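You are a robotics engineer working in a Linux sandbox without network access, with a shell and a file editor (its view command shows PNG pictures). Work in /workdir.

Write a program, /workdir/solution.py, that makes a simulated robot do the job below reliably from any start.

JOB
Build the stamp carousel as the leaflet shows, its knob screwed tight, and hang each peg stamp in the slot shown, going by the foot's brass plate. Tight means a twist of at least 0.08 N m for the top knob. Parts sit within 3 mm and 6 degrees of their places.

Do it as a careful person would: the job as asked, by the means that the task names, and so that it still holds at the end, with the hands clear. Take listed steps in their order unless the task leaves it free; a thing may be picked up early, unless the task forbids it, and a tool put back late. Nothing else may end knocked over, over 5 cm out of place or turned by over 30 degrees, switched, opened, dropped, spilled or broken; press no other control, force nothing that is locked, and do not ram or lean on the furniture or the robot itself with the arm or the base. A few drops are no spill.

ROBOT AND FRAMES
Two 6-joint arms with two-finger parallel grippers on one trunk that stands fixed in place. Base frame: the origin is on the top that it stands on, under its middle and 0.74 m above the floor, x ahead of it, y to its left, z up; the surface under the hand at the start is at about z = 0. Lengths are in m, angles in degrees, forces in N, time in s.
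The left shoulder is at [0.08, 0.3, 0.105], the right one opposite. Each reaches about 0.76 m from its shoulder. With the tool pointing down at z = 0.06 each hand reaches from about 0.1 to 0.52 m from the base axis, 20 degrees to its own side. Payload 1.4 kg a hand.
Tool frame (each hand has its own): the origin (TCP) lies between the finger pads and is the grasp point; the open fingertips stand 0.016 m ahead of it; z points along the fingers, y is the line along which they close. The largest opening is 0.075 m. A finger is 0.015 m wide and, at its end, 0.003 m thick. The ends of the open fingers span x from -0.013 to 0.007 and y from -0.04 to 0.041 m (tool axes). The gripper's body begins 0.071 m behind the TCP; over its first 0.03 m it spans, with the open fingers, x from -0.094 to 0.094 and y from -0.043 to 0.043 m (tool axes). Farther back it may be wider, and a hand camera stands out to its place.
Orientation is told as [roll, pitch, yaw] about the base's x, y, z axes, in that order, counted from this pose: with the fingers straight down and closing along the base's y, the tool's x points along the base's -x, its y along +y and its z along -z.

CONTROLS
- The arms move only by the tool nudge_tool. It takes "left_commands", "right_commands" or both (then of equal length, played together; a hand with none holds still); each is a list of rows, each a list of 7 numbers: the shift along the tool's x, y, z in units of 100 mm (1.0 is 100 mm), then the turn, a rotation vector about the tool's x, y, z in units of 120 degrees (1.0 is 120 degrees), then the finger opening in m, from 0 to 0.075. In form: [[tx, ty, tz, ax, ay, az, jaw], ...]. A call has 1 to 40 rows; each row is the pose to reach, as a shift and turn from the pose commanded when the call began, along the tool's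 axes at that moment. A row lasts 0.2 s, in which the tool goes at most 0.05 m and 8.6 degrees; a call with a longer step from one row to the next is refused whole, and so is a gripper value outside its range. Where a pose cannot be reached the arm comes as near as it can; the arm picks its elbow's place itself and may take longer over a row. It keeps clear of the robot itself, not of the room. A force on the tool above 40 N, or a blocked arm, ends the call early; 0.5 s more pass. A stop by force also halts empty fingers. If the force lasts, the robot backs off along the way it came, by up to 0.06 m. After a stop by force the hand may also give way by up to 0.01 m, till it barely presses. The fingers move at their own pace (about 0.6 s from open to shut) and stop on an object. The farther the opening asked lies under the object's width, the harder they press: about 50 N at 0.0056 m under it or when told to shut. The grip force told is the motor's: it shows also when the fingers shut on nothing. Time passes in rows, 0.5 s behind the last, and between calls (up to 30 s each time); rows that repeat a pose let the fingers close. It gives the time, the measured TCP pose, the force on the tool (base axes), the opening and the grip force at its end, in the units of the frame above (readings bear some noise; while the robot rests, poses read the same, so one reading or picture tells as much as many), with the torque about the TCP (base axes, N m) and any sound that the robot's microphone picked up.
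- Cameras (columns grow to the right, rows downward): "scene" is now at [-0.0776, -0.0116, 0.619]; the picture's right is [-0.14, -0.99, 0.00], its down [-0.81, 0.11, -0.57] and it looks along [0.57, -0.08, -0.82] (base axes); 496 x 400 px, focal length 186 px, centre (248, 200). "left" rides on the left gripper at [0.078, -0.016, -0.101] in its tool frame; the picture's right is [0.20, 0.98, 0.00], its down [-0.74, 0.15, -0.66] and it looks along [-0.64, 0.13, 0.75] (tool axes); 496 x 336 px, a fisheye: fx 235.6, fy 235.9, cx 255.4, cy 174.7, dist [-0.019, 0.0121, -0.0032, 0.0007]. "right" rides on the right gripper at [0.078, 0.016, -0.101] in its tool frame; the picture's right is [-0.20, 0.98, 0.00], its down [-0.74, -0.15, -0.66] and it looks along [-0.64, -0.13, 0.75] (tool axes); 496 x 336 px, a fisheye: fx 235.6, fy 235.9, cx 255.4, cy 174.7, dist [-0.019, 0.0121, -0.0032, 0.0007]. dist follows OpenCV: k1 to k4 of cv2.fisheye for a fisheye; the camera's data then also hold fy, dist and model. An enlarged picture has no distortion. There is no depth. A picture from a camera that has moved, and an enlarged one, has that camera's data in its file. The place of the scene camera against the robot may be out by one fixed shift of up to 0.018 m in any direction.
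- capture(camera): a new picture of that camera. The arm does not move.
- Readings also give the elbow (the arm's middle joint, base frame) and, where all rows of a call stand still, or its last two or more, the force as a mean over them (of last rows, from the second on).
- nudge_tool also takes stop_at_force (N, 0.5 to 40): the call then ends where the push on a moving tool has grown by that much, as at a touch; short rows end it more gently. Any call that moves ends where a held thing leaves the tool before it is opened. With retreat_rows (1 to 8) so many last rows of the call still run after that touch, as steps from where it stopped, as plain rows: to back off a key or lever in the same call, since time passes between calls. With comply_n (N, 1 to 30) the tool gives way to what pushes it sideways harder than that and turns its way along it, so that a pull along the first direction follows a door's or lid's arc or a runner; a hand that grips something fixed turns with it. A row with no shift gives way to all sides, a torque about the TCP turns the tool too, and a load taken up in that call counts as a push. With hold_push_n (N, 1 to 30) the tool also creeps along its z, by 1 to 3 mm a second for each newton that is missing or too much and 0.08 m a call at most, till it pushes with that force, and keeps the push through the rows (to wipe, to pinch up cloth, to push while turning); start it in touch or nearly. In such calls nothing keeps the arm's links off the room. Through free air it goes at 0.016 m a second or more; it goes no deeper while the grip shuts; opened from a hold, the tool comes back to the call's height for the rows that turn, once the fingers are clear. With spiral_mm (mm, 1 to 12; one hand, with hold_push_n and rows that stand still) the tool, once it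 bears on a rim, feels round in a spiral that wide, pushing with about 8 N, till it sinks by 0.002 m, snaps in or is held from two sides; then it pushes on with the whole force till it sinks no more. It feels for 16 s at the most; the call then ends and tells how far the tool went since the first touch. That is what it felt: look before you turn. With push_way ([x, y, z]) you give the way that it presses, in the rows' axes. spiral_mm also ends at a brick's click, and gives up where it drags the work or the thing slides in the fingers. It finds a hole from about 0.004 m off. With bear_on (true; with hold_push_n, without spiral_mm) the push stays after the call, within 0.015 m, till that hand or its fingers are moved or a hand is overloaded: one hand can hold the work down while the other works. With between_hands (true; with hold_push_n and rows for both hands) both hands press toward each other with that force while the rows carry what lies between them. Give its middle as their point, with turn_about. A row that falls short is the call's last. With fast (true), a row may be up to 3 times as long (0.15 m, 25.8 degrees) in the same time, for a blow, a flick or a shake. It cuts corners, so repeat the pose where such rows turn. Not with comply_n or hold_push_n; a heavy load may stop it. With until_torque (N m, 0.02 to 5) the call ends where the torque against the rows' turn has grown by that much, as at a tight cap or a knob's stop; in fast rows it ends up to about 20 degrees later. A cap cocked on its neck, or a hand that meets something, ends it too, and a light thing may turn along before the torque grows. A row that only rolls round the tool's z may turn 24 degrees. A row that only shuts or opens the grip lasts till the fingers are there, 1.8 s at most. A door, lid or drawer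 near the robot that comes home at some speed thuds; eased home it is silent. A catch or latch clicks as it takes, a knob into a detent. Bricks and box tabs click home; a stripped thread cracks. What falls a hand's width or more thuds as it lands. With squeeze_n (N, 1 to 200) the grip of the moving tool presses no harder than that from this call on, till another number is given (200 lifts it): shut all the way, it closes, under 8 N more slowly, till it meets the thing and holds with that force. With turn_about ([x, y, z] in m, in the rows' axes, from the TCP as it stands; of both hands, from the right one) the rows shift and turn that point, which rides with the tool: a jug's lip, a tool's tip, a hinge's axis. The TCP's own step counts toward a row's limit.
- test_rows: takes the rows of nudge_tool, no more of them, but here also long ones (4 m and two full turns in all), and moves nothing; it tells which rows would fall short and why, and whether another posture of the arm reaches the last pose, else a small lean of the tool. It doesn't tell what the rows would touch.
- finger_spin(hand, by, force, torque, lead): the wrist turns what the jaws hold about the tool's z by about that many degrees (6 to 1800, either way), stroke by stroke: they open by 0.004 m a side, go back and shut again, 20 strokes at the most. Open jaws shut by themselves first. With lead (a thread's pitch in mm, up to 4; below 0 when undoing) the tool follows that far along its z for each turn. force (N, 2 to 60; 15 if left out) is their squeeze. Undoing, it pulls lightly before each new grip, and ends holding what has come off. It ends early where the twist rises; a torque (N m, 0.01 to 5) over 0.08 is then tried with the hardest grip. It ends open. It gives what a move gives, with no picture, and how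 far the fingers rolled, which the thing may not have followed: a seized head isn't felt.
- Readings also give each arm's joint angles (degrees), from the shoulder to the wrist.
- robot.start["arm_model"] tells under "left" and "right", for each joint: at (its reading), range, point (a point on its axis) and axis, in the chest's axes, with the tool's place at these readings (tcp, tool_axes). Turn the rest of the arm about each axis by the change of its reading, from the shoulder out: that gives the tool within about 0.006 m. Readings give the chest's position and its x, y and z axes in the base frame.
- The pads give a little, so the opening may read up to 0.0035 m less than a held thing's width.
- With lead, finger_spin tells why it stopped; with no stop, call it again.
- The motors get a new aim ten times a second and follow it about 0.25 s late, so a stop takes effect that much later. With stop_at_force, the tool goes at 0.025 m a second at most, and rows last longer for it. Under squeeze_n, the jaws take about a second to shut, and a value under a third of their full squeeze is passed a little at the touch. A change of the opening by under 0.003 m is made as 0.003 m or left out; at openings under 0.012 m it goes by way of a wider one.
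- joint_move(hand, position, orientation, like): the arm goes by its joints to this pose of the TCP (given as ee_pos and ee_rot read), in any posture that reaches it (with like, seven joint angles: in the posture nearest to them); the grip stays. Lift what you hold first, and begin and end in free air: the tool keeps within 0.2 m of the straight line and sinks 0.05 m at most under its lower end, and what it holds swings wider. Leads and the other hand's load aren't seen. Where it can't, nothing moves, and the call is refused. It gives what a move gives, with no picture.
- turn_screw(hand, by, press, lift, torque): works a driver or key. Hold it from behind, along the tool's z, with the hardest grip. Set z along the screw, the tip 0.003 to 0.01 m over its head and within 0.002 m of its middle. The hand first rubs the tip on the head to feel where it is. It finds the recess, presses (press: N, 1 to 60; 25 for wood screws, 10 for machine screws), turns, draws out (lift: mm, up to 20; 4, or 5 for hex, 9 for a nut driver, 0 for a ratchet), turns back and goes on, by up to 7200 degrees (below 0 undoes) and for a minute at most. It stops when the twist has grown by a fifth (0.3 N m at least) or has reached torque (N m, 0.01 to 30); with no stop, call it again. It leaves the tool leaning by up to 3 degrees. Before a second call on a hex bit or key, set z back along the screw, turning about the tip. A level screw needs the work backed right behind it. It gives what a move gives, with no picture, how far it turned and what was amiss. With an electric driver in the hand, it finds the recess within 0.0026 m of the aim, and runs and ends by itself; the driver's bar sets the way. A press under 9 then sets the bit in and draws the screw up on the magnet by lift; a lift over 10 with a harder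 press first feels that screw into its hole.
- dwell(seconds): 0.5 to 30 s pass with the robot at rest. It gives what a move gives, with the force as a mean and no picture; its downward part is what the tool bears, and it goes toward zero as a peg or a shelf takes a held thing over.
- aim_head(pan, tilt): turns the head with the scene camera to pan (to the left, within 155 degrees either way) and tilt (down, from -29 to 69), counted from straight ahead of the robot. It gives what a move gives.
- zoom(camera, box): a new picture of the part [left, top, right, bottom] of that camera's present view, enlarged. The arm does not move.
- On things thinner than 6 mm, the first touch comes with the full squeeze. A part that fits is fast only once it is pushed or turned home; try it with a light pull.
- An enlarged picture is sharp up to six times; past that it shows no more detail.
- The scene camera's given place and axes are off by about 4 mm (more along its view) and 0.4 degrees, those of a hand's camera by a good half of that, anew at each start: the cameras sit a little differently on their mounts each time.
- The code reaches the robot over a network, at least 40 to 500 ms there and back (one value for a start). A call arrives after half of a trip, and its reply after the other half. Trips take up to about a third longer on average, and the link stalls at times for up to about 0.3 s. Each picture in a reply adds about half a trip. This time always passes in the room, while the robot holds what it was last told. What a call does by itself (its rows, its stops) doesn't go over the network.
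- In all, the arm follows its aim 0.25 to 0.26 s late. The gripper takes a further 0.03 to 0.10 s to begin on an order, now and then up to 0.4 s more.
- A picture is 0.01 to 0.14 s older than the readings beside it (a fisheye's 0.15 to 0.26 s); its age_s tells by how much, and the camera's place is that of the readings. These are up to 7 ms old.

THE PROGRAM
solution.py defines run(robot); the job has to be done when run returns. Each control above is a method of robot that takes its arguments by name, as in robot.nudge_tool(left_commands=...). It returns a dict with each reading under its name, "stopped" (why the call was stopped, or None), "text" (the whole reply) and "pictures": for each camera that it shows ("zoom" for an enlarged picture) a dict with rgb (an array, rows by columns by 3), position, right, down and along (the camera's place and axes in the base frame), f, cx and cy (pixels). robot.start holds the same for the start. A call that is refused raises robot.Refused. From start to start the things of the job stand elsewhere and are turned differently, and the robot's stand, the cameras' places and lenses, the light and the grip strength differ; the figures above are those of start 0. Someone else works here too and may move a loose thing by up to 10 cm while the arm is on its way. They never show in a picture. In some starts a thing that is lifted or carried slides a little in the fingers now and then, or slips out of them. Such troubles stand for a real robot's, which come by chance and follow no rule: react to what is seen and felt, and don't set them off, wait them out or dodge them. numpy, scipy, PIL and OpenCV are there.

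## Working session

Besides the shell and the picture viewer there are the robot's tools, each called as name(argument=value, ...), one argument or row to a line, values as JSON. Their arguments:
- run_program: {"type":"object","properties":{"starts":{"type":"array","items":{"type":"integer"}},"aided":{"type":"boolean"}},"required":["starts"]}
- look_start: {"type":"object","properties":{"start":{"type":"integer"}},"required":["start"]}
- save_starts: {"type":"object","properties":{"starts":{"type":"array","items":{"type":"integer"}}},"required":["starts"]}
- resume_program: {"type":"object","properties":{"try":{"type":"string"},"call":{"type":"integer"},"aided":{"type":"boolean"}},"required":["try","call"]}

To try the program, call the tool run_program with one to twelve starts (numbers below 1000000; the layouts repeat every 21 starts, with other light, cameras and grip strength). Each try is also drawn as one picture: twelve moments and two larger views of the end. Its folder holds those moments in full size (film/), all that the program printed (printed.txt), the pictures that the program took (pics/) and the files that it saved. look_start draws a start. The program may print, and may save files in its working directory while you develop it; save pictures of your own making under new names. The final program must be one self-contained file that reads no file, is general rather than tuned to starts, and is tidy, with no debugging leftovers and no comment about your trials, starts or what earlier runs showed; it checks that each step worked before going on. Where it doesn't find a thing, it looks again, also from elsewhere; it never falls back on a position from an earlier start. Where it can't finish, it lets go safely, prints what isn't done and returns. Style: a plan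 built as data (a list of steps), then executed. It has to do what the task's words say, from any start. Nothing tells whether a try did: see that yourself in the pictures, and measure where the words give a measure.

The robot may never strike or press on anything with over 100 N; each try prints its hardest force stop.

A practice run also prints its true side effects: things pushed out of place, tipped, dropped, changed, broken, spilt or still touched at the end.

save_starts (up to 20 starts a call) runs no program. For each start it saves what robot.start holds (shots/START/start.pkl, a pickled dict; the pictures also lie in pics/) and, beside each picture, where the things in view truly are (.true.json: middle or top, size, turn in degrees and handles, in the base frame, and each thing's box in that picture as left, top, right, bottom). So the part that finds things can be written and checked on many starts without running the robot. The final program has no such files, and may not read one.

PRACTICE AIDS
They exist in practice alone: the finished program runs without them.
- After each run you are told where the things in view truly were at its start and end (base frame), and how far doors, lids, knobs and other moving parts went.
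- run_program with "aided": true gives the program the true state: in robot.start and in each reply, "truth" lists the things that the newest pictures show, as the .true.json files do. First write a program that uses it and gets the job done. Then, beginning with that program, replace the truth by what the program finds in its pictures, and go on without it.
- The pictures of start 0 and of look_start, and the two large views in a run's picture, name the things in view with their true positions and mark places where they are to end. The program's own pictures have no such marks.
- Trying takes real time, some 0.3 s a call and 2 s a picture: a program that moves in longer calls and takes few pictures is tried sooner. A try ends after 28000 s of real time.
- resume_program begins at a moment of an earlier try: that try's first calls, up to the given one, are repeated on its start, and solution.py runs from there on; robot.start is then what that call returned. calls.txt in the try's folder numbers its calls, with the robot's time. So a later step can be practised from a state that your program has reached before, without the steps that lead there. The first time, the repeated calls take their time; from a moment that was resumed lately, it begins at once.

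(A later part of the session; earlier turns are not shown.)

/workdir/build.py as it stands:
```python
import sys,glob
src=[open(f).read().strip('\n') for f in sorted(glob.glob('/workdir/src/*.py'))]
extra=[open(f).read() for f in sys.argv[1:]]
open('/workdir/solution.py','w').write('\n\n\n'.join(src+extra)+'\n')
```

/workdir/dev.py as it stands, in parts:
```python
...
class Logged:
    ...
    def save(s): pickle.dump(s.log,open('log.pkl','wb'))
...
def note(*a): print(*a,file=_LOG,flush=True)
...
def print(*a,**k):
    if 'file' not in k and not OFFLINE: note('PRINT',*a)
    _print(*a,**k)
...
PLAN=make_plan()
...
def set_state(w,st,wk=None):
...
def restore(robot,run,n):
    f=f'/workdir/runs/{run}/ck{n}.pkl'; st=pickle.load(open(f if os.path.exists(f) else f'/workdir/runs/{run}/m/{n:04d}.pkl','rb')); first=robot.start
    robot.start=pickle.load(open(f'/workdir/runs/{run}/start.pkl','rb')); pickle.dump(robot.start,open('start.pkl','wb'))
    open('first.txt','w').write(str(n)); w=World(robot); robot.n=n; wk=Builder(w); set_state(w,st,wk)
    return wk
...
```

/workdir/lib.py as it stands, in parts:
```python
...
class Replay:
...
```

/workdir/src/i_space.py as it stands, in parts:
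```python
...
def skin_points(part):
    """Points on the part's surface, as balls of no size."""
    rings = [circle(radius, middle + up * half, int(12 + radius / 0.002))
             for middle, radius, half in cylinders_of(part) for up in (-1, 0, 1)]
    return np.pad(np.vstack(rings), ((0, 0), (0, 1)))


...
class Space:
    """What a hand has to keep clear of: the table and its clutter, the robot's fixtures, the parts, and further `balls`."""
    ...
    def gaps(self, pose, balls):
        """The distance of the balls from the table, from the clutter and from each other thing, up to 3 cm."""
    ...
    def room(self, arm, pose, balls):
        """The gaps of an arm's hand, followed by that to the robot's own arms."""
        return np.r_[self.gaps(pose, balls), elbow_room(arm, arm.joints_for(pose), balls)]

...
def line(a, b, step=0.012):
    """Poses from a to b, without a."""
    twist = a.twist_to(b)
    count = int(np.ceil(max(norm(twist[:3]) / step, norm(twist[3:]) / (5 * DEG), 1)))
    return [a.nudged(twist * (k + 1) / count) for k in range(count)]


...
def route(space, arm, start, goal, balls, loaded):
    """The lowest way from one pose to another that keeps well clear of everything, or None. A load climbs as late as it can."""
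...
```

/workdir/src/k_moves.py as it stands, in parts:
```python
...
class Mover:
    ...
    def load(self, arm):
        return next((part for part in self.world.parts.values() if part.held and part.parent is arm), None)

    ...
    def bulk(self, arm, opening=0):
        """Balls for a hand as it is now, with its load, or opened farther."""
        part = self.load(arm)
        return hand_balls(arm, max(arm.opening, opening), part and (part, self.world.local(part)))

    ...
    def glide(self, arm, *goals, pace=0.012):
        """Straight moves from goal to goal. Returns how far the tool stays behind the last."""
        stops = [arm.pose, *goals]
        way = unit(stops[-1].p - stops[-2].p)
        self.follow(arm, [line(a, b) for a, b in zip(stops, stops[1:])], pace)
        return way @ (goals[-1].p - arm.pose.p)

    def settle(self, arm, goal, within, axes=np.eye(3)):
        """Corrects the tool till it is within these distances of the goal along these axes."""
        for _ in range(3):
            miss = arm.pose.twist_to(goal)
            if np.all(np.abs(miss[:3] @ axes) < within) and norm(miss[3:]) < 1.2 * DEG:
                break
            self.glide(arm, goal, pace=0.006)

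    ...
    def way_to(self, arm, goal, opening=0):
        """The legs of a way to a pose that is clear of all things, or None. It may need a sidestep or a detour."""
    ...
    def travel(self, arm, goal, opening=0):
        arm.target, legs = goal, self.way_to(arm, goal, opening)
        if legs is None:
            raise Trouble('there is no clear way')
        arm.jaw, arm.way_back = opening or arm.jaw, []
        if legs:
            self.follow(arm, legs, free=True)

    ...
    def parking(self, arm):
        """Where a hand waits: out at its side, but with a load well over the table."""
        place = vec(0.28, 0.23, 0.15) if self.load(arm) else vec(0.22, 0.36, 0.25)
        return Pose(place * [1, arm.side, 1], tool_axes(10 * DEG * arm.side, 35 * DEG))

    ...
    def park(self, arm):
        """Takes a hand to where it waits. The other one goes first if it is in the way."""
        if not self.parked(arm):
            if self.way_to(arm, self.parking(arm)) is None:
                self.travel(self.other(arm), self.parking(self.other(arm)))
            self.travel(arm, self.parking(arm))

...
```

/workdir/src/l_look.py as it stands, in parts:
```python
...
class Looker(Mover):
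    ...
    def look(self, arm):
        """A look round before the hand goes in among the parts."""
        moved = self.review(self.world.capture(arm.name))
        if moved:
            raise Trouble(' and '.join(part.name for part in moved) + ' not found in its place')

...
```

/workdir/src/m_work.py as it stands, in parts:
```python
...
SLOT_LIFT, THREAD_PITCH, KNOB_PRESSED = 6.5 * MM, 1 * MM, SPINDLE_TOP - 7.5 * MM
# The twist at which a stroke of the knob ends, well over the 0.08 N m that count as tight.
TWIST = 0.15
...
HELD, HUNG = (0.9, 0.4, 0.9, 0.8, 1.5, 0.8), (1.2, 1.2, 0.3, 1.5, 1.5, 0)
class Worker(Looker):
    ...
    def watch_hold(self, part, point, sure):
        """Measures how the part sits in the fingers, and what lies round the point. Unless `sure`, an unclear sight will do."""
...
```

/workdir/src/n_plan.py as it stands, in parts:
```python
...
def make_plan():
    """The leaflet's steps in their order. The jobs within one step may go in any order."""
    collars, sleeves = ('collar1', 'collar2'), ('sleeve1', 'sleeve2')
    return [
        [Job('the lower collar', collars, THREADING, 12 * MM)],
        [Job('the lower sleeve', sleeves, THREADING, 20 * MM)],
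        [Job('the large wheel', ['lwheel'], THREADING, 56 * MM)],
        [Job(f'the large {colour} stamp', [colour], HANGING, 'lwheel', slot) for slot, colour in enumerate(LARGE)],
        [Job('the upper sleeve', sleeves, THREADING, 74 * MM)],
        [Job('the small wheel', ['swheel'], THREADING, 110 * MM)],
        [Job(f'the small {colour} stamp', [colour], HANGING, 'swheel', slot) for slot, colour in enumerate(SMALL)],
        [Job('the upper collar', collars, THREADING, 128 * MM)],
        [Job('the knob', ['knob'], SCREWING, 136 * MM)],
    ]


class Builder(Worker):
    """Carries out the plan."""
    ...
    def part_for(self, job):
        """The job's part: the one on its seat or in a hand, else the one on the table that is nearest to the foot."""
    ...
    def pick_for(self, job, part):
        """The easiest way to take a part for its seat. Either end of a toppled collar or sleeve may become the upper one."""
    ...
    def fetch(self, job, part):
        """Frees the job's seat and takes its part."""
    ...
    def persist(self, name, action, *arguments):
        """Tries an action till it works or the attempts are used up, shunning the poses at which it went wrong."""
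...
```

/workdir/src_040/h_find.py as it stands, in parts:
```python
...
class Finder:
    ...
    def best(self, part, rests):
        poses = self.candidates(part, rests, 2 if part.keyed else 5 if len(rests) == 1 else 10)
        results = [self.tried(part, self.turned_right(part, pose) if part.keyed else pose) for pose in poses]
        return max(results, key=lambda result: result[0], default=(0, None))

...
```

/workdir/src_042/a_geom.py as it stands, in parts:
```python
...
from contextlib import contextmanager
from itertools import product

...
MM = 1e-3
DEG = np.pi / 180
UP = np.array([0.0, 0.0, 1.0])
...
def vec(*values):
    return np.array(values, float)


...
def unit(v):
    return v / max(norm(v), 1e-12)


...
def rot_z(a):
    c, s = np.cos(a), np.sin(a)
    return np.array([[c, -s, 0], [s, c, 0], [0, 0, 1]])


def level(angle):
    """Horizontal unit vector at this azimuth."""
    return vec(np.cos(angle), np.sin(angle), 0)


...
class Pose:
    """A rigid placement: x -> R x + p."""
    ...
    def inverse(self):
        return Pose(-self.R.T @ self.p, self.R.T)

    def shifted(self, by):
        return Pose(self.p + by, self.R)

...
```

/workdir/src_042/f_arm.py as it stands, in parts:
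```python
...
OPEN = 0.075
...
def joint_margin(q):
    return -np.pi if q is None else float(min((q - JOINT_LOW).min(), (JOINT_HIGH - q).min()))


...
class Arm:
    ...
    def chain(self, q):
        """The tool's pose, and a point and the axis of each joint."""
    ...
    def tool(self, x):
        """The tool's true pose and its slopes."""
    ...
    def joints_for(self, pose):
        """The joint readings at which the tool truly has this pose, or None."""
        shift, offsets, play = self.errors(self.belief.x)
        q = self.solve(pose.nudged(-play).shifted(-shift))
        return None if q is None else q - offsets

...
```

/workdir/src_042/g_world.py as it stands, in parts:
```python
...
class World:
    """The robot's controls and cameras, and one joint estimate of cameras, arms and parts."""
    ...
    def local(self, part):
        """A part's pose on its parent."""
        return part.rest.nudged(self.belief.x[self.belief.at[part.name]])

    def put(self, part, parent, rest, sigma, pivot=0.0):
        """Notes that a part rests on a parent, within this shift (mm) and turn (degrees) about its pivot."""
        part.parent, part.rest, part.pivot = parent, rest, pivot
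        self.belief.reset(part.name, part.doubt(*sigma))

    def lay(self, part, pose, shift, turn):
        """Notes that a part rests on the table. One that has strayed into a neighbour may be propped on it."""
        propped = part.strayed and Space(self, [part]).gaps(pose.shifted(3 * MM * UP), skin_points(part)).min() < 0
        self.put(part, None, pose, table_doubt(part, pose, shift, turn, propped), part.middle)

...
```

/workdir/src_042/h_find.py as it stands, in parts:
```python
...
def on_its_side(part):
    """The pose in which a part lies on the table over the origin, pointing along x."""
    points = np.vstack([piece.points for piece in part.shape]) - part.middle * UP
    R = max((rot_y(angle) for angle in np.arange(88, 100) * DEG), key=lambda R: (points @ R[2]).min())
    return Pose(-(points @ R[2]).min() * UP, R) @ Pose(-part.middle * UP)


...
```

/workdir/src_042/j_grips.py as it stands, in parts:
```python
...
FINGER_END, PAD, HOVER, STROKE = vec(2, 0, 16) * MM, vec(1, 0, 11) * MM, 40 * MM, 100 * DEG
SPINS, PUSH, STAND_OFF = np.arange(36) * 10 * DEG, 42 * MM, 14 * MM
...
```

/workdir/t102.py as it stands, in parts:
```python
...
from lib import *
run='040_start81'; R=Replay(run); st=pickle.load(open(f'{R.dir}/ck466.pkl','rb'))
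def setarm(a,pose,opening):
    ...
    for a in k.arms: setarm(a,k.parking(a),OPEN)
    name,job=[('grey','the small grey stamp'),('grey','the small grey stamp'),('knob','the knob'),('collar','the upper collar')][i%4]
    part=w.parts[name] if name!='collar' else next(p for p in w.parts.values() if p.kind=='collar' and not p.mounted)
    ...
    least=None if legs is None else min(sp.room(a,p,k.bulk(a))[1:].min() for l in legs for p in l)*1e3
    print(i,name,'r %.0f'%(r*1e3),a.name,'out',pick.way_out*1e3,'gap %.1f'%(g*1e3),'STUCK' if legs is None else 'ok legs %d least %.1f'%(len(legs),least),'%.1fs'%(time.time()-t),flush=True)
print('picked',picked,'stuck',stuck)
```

```bash
cd /workdir && sed -i 's/^from itertools import product/from itertools import chain, product/' src/a_geom.py && cat > t103.py <<'EOF'
# held toppled part lifted into a tight place by the rim: old vs new way_to
from lib import *
run='040_start81'; R=Replay(run); st=pickle.load(open(f'{R.dir}/ck466.pkl','rb'))
def setarm(a,pose,opening):
    q=a.joints_for(pose); a.joints=q; a.reading=a.chain(q)[0]; a.opening=opening
seed=int(sys.argv[1]); N=int(sys.argv[2]); rng=np.random.default_rng(seed); old=new=n=0
jobs={j.name:j for s in PLAN for j in s}; keep=sidesteps
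for i in range(N):
    w=World(R); k=Builder(w); set_state(w,st,k)
    for a in k.arms: setarm(a,k.parking(a),OPEN)
    name,job=[('grey','the small grey stamp'),('grey','the small grey stamp'),('knob','the knob'),('collar','the upper collar')][i%4]
    part=w.parts[name] if name!='collar' else next(p for p in w.parts.values() if p.kind=='collar' and not p.mounted)
    foot=w.pose(w.foot).p; r=rng.uniform(0.085,0.115); ang=rng.uniform(0.6,2*np.pi-0.6); yaw=rng.uniform(-np.pi,np.pi)
    rest=Pose(R=rot_z(yaw))@(on_its_side(part) if name=='grey' or rng.random()<0.5 else Pose()); m=rest(part.middle*UP)
    pose=rest.shifted((foot+r*level(ang)-m)*[1,1,0]); part.last_place=foot; w.lay(part,pose,2,3)
    if Space(w,[part]).gaps(pose.shifted(3*MM*UP),skin_points(part)).min()<0: continue
    pick=k.pick_for(jobs[job],part)
    if not pick: continue
    a=pick.grip.arm; tool=pick.grip.tool(w.pose(part),pick.spin); held=tool.inverse()@w.pose(part); w.put(part,a,held,HELD,pick.grip.pivot)
    for short in (0,2,4,6,8,10):
        lifted=tool.shifted(pick.way_out+HOVER*UP+rng.normal(0,1.5,3)*MM-short*MM*level(ang))
        if a.joints_for(lifted) is None: continue
        setarm(a,lifted,pick.grip.width); sidesteps=lambda *a:iter(()); o=k.way_to(a,k.parking(a)); sidesteps=keep; n+=1
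        if o is None:
            t=time.time(); legs=k.way_to(a,k.parking(a)); t=time.time()-t; old+=1; new+=legs is None
            sp=Space(w); g=sp.room(a,a.pose,k.bulk(a))[1:].min()
            print(i,name,short,a.name,'gap %.1f'%(g*1e3),'STUCK' if legs is None else 'ok step %s out %.2f least %.1f'%((legs[0][-1].p-a.pose.p)*1e3,unit(legs[0][-1].p-a.pose.p)@level(ang),min(sp.room(a,p,k.bulk(a))[1:].min() for l in legs for p in l)*1e3),'%.1fs'%t,flush=True)
print('cases',n,'stuck before',old,'now',new)
EOF
(timeout 550 python3 t103.py 0 70 > a.txt 2>&1 &) ; timeout 550 python3 t103.py 1 70 > b.txt 2>&1; sleep 8; grep -h "STUCK\|cases\|Error" a.txt b.txt; head -20 a.txt
```

```text
cases 240 stuck before 0 now 0
cases 246 stuck before 0 now 0
cases 240 stuck before 0 now 0
```

```bash
cd /workdir && sed -i 's/^from lib import \*/from lib import *; import lib/; s/; sidesteps=lambda/; lib.sidesteps=lambda/; s/; sidesteps=keep/; lib.sidesteps=keep/' t103.py && (timeout 550 python3 t103.py 0 70 > a.txt 2>&1 &) ; cd /workdir; timeout 550 python3 t103.py 1 70 > b.txt 2>&1; sleep 8; grep -h "STUCK\|cases\|Error" a.txt b.txt; head -24 a.txt
```

```text
cases 240 stuck before 64 now 0
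cases 246 stuck before 63 now 0
2 knob 10 right gap 2.3 ok step [-12.5  -21.65   0.  ] out 0.99 least 2.8 0.4s
7 collar 8 left gap 8.2 ok step [ 0. 25. -8.] out 0.95 least 10.1 0.3s
7 collar 10 left gap 4.9 ok step [ 0. 25. -8.] out 0.95 least 7.6 0.3s
8 grey 8 right gap 2.2 ok step [-12.5  -21.65  -8.  ] out 0.94 least 4.9 0.3s
8 grey 10 right gap -0.4 ok step [-12.5  -21.65  -8.  ] out 0.94 least 0.5 0.4s
12 grey 6 right gap 7.2 ok step [  0. -25.  -8.] out 0.95 least 9.9 0.3s
12 grey 8 right gap 3.9 ok step [  0. -25.  -8.] out 0.95 least 6.6 0.3s
12 grey 10 right gap 3.1 ok step [  0. -25.  -8.] out 0.95 least 5.2 0.3s
14 knob 8 right gap -0.0 ok step [-21.65  12.5   -8.  ] out 0.95 least 0.4 0.4s
15 collar 10 left gap 5.0 ok step [ 0. 25. -8.] out 0.92 least 7.7 0.4s
16 grey 8 right gap 3.7 ok step [-21.65 -12.5   -8.  ] out 0.94 least 6.6 0.3s
16 grey 10 right gap 2.0 ok step [-21.65 -12.5   -8.  ] out 0.94 least 4.8 0.3s
21 grey 4 right gap 4.9 ok step [-21.65  12.5   -8.  ] out 0.94 least 7.8 0.6s
21 grey 6 right gap 3.3 ok step [-25.   0.  -8.] out 0.88 least 6.1 0.5s
21 grey 8 right gap 3.4 ok step [-21.65  12.5   -8.  ] out 0.94 least 6.2 0.5s
23 collar 10 right gap 5.4 ok step [ 12.5  -21.65  -8.  ] out 0.95 least 8.1 0.4s
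25 grey 4 right gap 5.1 ok step [  0. -25.  -8.] out 0.35 least 6.7 0.4s
25 grey 6 right gap 3.5 ok step [  0. -25.  -8.] out 0.35 least 5.0 0.4s
25 grey 8 right gap 2.3 ok step [  0. -25.  -8.] out 0.35 least 3.6 0.4s
25 grey 10 right gap 0.4 ok step [-12.5  -21.65  -8.  ] out 0.75 least 1.7 0.4s
27 collar 10 right gap 7.1 ok step [-12.5  -21.65  -8.  ] out 0.93 least 9.9 0.3s
28 grey 6 left gap 6.0 ok step [ 0. 25. -8.] out 0.95 least 8.8 0.4s
28 grey 10 left gap 2.8 ok step [ 0. 25. -8.] out 0.95 least 5.6 0.4s
29 grey 10 right gap 4.2 ok step [-12.5  -21.65  -8.  ] out 0.89 least 7.1 0.3s
```

```bash
cd /workdir && grep -n "CHECKPOINT" runs/042_start85/dev.txt | head -8 && cat > exp19.py <<'EOF'
def run(robot):
    robot=Logged(robot)
    try:
        k=restore(robot,'042_start85',CK); w=k.world
        job=PLAN[7][0]; part=k.part_for(job); k.fetch(job,part); a=part.parent
        k.watch_hold(part,w.pose(part)(part.middle*UP),True)
        # bring the collar just under the rim, as a short lift would
        foot=w.pose(w.foot).p; sp=Space(w); best=None
        for ang in vec(60,90,120,150)*DEG*a.side:
            for yaw in SPINS:
                for r in (0.092,0.089,0.086):
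                    near=Pose(foot+r*level(ang)+0.047*UP,rot_z(yaw))@w.local(part).inverse(); far=near.shifted(0.03*level(ang))
                    if min(joint_margin(a.joints_for(p)) for p in (near,far))<5*DEG: continue
                    g=min(sp.room(a,p,k.bulk(a))[1:].min() for p in line(far,near))
                    if g>2.5*MM and route(sp,a,near,k.parking(a),k.bulk(a),True) is None and (best is None or g>best[0]): best=g,near,far
        note('tight',best and best[0])
        if best:
            k.travel(a,best[2]); k.look(a); k.glide(a,best[1],pace=0.004); k.settle(a,best[1],1*MM)
            note('plain route',route(Space(w),a,a.pose,k.parking(a),k.bulk(a),True) is not None,'gap',Space(w).room(a,a.pose,k.bulk(a))[1:].min())
        k.park(a); note('parked')
        k.persist('letting go',k.let_down,part); k.persist('clearing the hands',k.wind_up); note(part.name,part.known and w.pose(part).p*1e3)
    except Exception: note(tb()); _print('CRASH')
    finally: robot.save()
EOF
```

```text
38:CHECKPOINT 39 finding the parts
56:CHECKPOINT 55 making room
84:CHECKPOINT 81 the lower collar
110:CHECKPOINT 105 the lower sleeve
146:CHECKPOINT 139 the large wheel
170:CHECKPOINT 161 the large green stamp
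194:CHECKPOINT 183 the large red stamp
217:CHECKPOINT 204 the large pink stamp
```

```bash
cd /workdir && sed -i 's/,CK)/,139)/' exp19.py && python3 build.py dev.py exp19.py
```

```text
(no output)
```

resume_program(
  try="042_start85",
  call=139,
)

```text
start 85: the program ran to its end; ended at 269 s after 23 calls; force stops 0; side effects: none; picture: runs/044_start85/film.png
truly, at the start (base frame, m): carousel foot middle [0.331, 0.022, 0.073], turned -82.0 degrees; brass collar middle [0.482, 0.215, 0.004], turned -162.0 degrees; spindle sleeve middle [0.403, 0.204, 0.018], turned -167.0 degrees; large slotted wheel middle [0.418, -0.216, 0.009], turned -98.0 degrees; spindle sleeve middle [0.491, 0.016, 0.018], turned 146.0 degrees; small slotted wheel middle [0.14, -0.038, 0.009], turned -107.0 degrees; brass collar middle [0.418, 0.247, 0.004], turned -168.0 degrees; large red peg stamp middle [0.221, 0.101, 0.027], turned -159.0 degrees; large orange peg stamp middle [0.328, 0.24, 0.027], turned -179.0 degrees; large yellow peg stamp middle [0.214, 0.264, 0.027], turned 170.0 degrees; large green peg stamp middle [0.343, 0.141, 0.027], turned -176.0 degrees; large teal peg stamp middle [0.167, 0.071, 0.027], turned 167.0 degrees; large blue peg stamp middle [0.336, 0.189, 0.027], turned 169.0 degrees; large purple peg stamp middle [0.216, 0.208, 0.027], turned 150.0 degrees; large pink peg stamp middle [0.284, 0.158, 0.027], turned 171.0 degrees; small white peg stamp middle [0.281, -0.207, 0.024], turned 171.0 degrees
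truly, at the end (base frame, m): carousel foot middle [0.331, 0.022, 0.073], turned -82.0 degrees; brass collar middle [0.277, 0.226, 0.004], turned -154.0 degrees; spindle sleeve middle [0.403, 0.204, 0.018], turned -167.0 degrees; large slotted wheel middle [0.331, 0.022, 0.065], turned -81.0 degrees; small slotted wheel middle [0.14, -0.038, 0.009], turned -107.0 degrees; large red peg stamp middle [0.221, 0.101, 0.027], turned -159.0 degrees; large orange peg stamp middle [0.328, 0.24, 0.027], turned -179.0 degrees; large yellow peg stamp middle [0.214, 0.264, 0.027], turned 170.0 degrees; large green peg stamp middle [0.343, 0.141, 0.027], turned -176.0 degrees; large teal peg stamp middle [0.167, 0.071, 0.027], turned 167.0 degrees; large blue peg stamp middle [0.336, 0.189, 0.027], turned 169.0 degrees; large purple peg stamp middle [0.216, 0.208, 0.027], turned 150.0 degrees; large pink peg stamp middle [0.284, 0.158, 0.027], turned 171.0 degrees; small white peg stamp middle [0.281, -0.207, 0.024], turned 171.0 degrees; small black peg stamp middle [0.245, -0.266, 0.024], turned 159.0 degrees; small grey peg stamp middle [0.282, -0.326, 0.024], turned 169.0 degrees
```

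```bash
cd /workdir && cut -c1-220 runs/044_start85/dev.txt | tail -26
```

```text
===== collar2 left tilt 22 spin 0 cost 0.8/0.7 at [490.2 220.4   0. ] out [0. 0. 0.]
140 move right 18 t=228.0 at=[ 221.8 -358.8  252.3] miss=[-2.5 -0.6 -0.9 -0.1  0.3 -0.2] w=32.8 F=[-0.5, 0.2, -0.8] T=[-0.03, 0.02, -0.01]  
141 move left 17 t=232.1 at=[485.6 221.5  78.4] miss=[ 0.5 -1.1 -0.8  0.3 -0.2  0.3] w=41.0 F=[-0.6, -0.3, 0.2] T=[0.04, 0.01, -0.01]  
142 see left full n=48 low= dtool=[-0.1 -0.5  0.7 -0.  -0.1 -0. ]
143 move left 8 t=234.6 at=[485.2 220.8  34.9] miss=[ 0.9 -0.2 -0.7 -0.1 -0.2 -0.1] w=41.0 F=[0.3, 0.4, -0.2] T=[0.01, -0.01, -0.05]  
144 see left zoom n=125 low= dtool=[-0.1  0.7  0.4 -0.1 -0.   0. ]
145 move left 5 t=236.6 at=[485.5 220.9  17.7] miss=[ 0.5 -0.6  0.6  0.  -0.4 -0.1] w=41.0 F=[-0.9, 0.7, 0.7] T=[-0.04, 0.0, -0.02]  
146 move left 3 t=237.9 at=[485.6 220.1  15.9] miss=[ 0.4  0.3 -0.4 -0.  -0.1 -0. ] w=41.0 F=[0.5, -1.1, 5.2] T=[0.08, 0.06, 0.0]  
147 move left 3 t=239.8 at=[485.6 220.   15.8] miss=[ 0.2  0.2 -0.2 -0.2  0.3  0. ] w=24.4 F=[0.2, 0.5, 4.0] T=[0.0, 0.07, -0.03]  
148 move left 6 t=241.7 at=[486.6 219.7  52.7] miss=[-0.9  0.2  3.   0.   0.   0. ] w=24.4 F=[0.6, -0.5, -0.6] T=[0.04, -0.02, 0.0]  
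149 see left zoom n=60 low= dtool=[-0. -0.  0. -0.  0.  0.] held collar2 0.97/62 off=[ 1.4 -0.2 -0.9  0.2  1.7 -0. ] onfoot=[-178.2 -168.7   37.2] lean=[-1.7  0.3]
tight None
150 move left 12 t=245.6 at=[280.8 230.  148.3] miss=[-0.7 -0.2  1.3 -0.1  0.   0.2] w=24.4 F=[1.3, -0.1, 0.4] T=[-0.02, -0.02, -0.03]  
parked
151 move left 24 t=251.1 at=[279.5 230.2  17.8] miss=[ 1.2 -0.3 -0.6 -0.   0.1 -0.2] w=24.4 F=[0.1, 0.0, 1.5] T=[-0.02, 0.08, 0.02]  
152 move left 3 t=252.6 at=[279.4 230.   17.4] miss=[ 0.6 -0.4  0.1 -0.  -0.2 -0.2] w=34.5 F=[-0.4, 0.1, 0.6] T=[0.0, 0.0, -0.01]  
153 move left 7 t=254.7 at=[280.3 229.9  57. ] miss=[-0.9  0.   0.4  0.1  0.2  0. ] w=34.5 F=[-1.2, 0.1, -0.6] T=[0.0, -0.01, 0.01]  
END letting go calls 3 real 6 cpu 0
CHECKPOINT 154 letting go
155 move left 12 t=258.9 at=[221.2 358.7 250.1] miss=[-1.2  1.3 -0.1  0.1  0.3 -0.1] w=34.5 F=[0.5, -0.2, -0.5] T=[0.01, -0.01, 0.01]  
161 see scene zoom n=895 low=
  rank collar2 0.98@[284.6 230.9   4. ][0. 0. 1.] 0.59@[280.3 229.2  13. ][-0.7 -0.7  0. ] 0.57@[280.3 229.2  13. ][0.7 0.7 0. ]
find scene zoom collar2:0.96@[284.6 230.9   0. ][0. 0. 1.]
END clearing the hands calls 7 real 11 cpu 8
CHECKPOINT 162 clearing the hands
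collar2 [284.6 230.9   0. ]
```

```bash
cd /workdir && python3 build.py dev.py && rm -rf src_045 && cp -r src src_045
```

```text
(no output)
```

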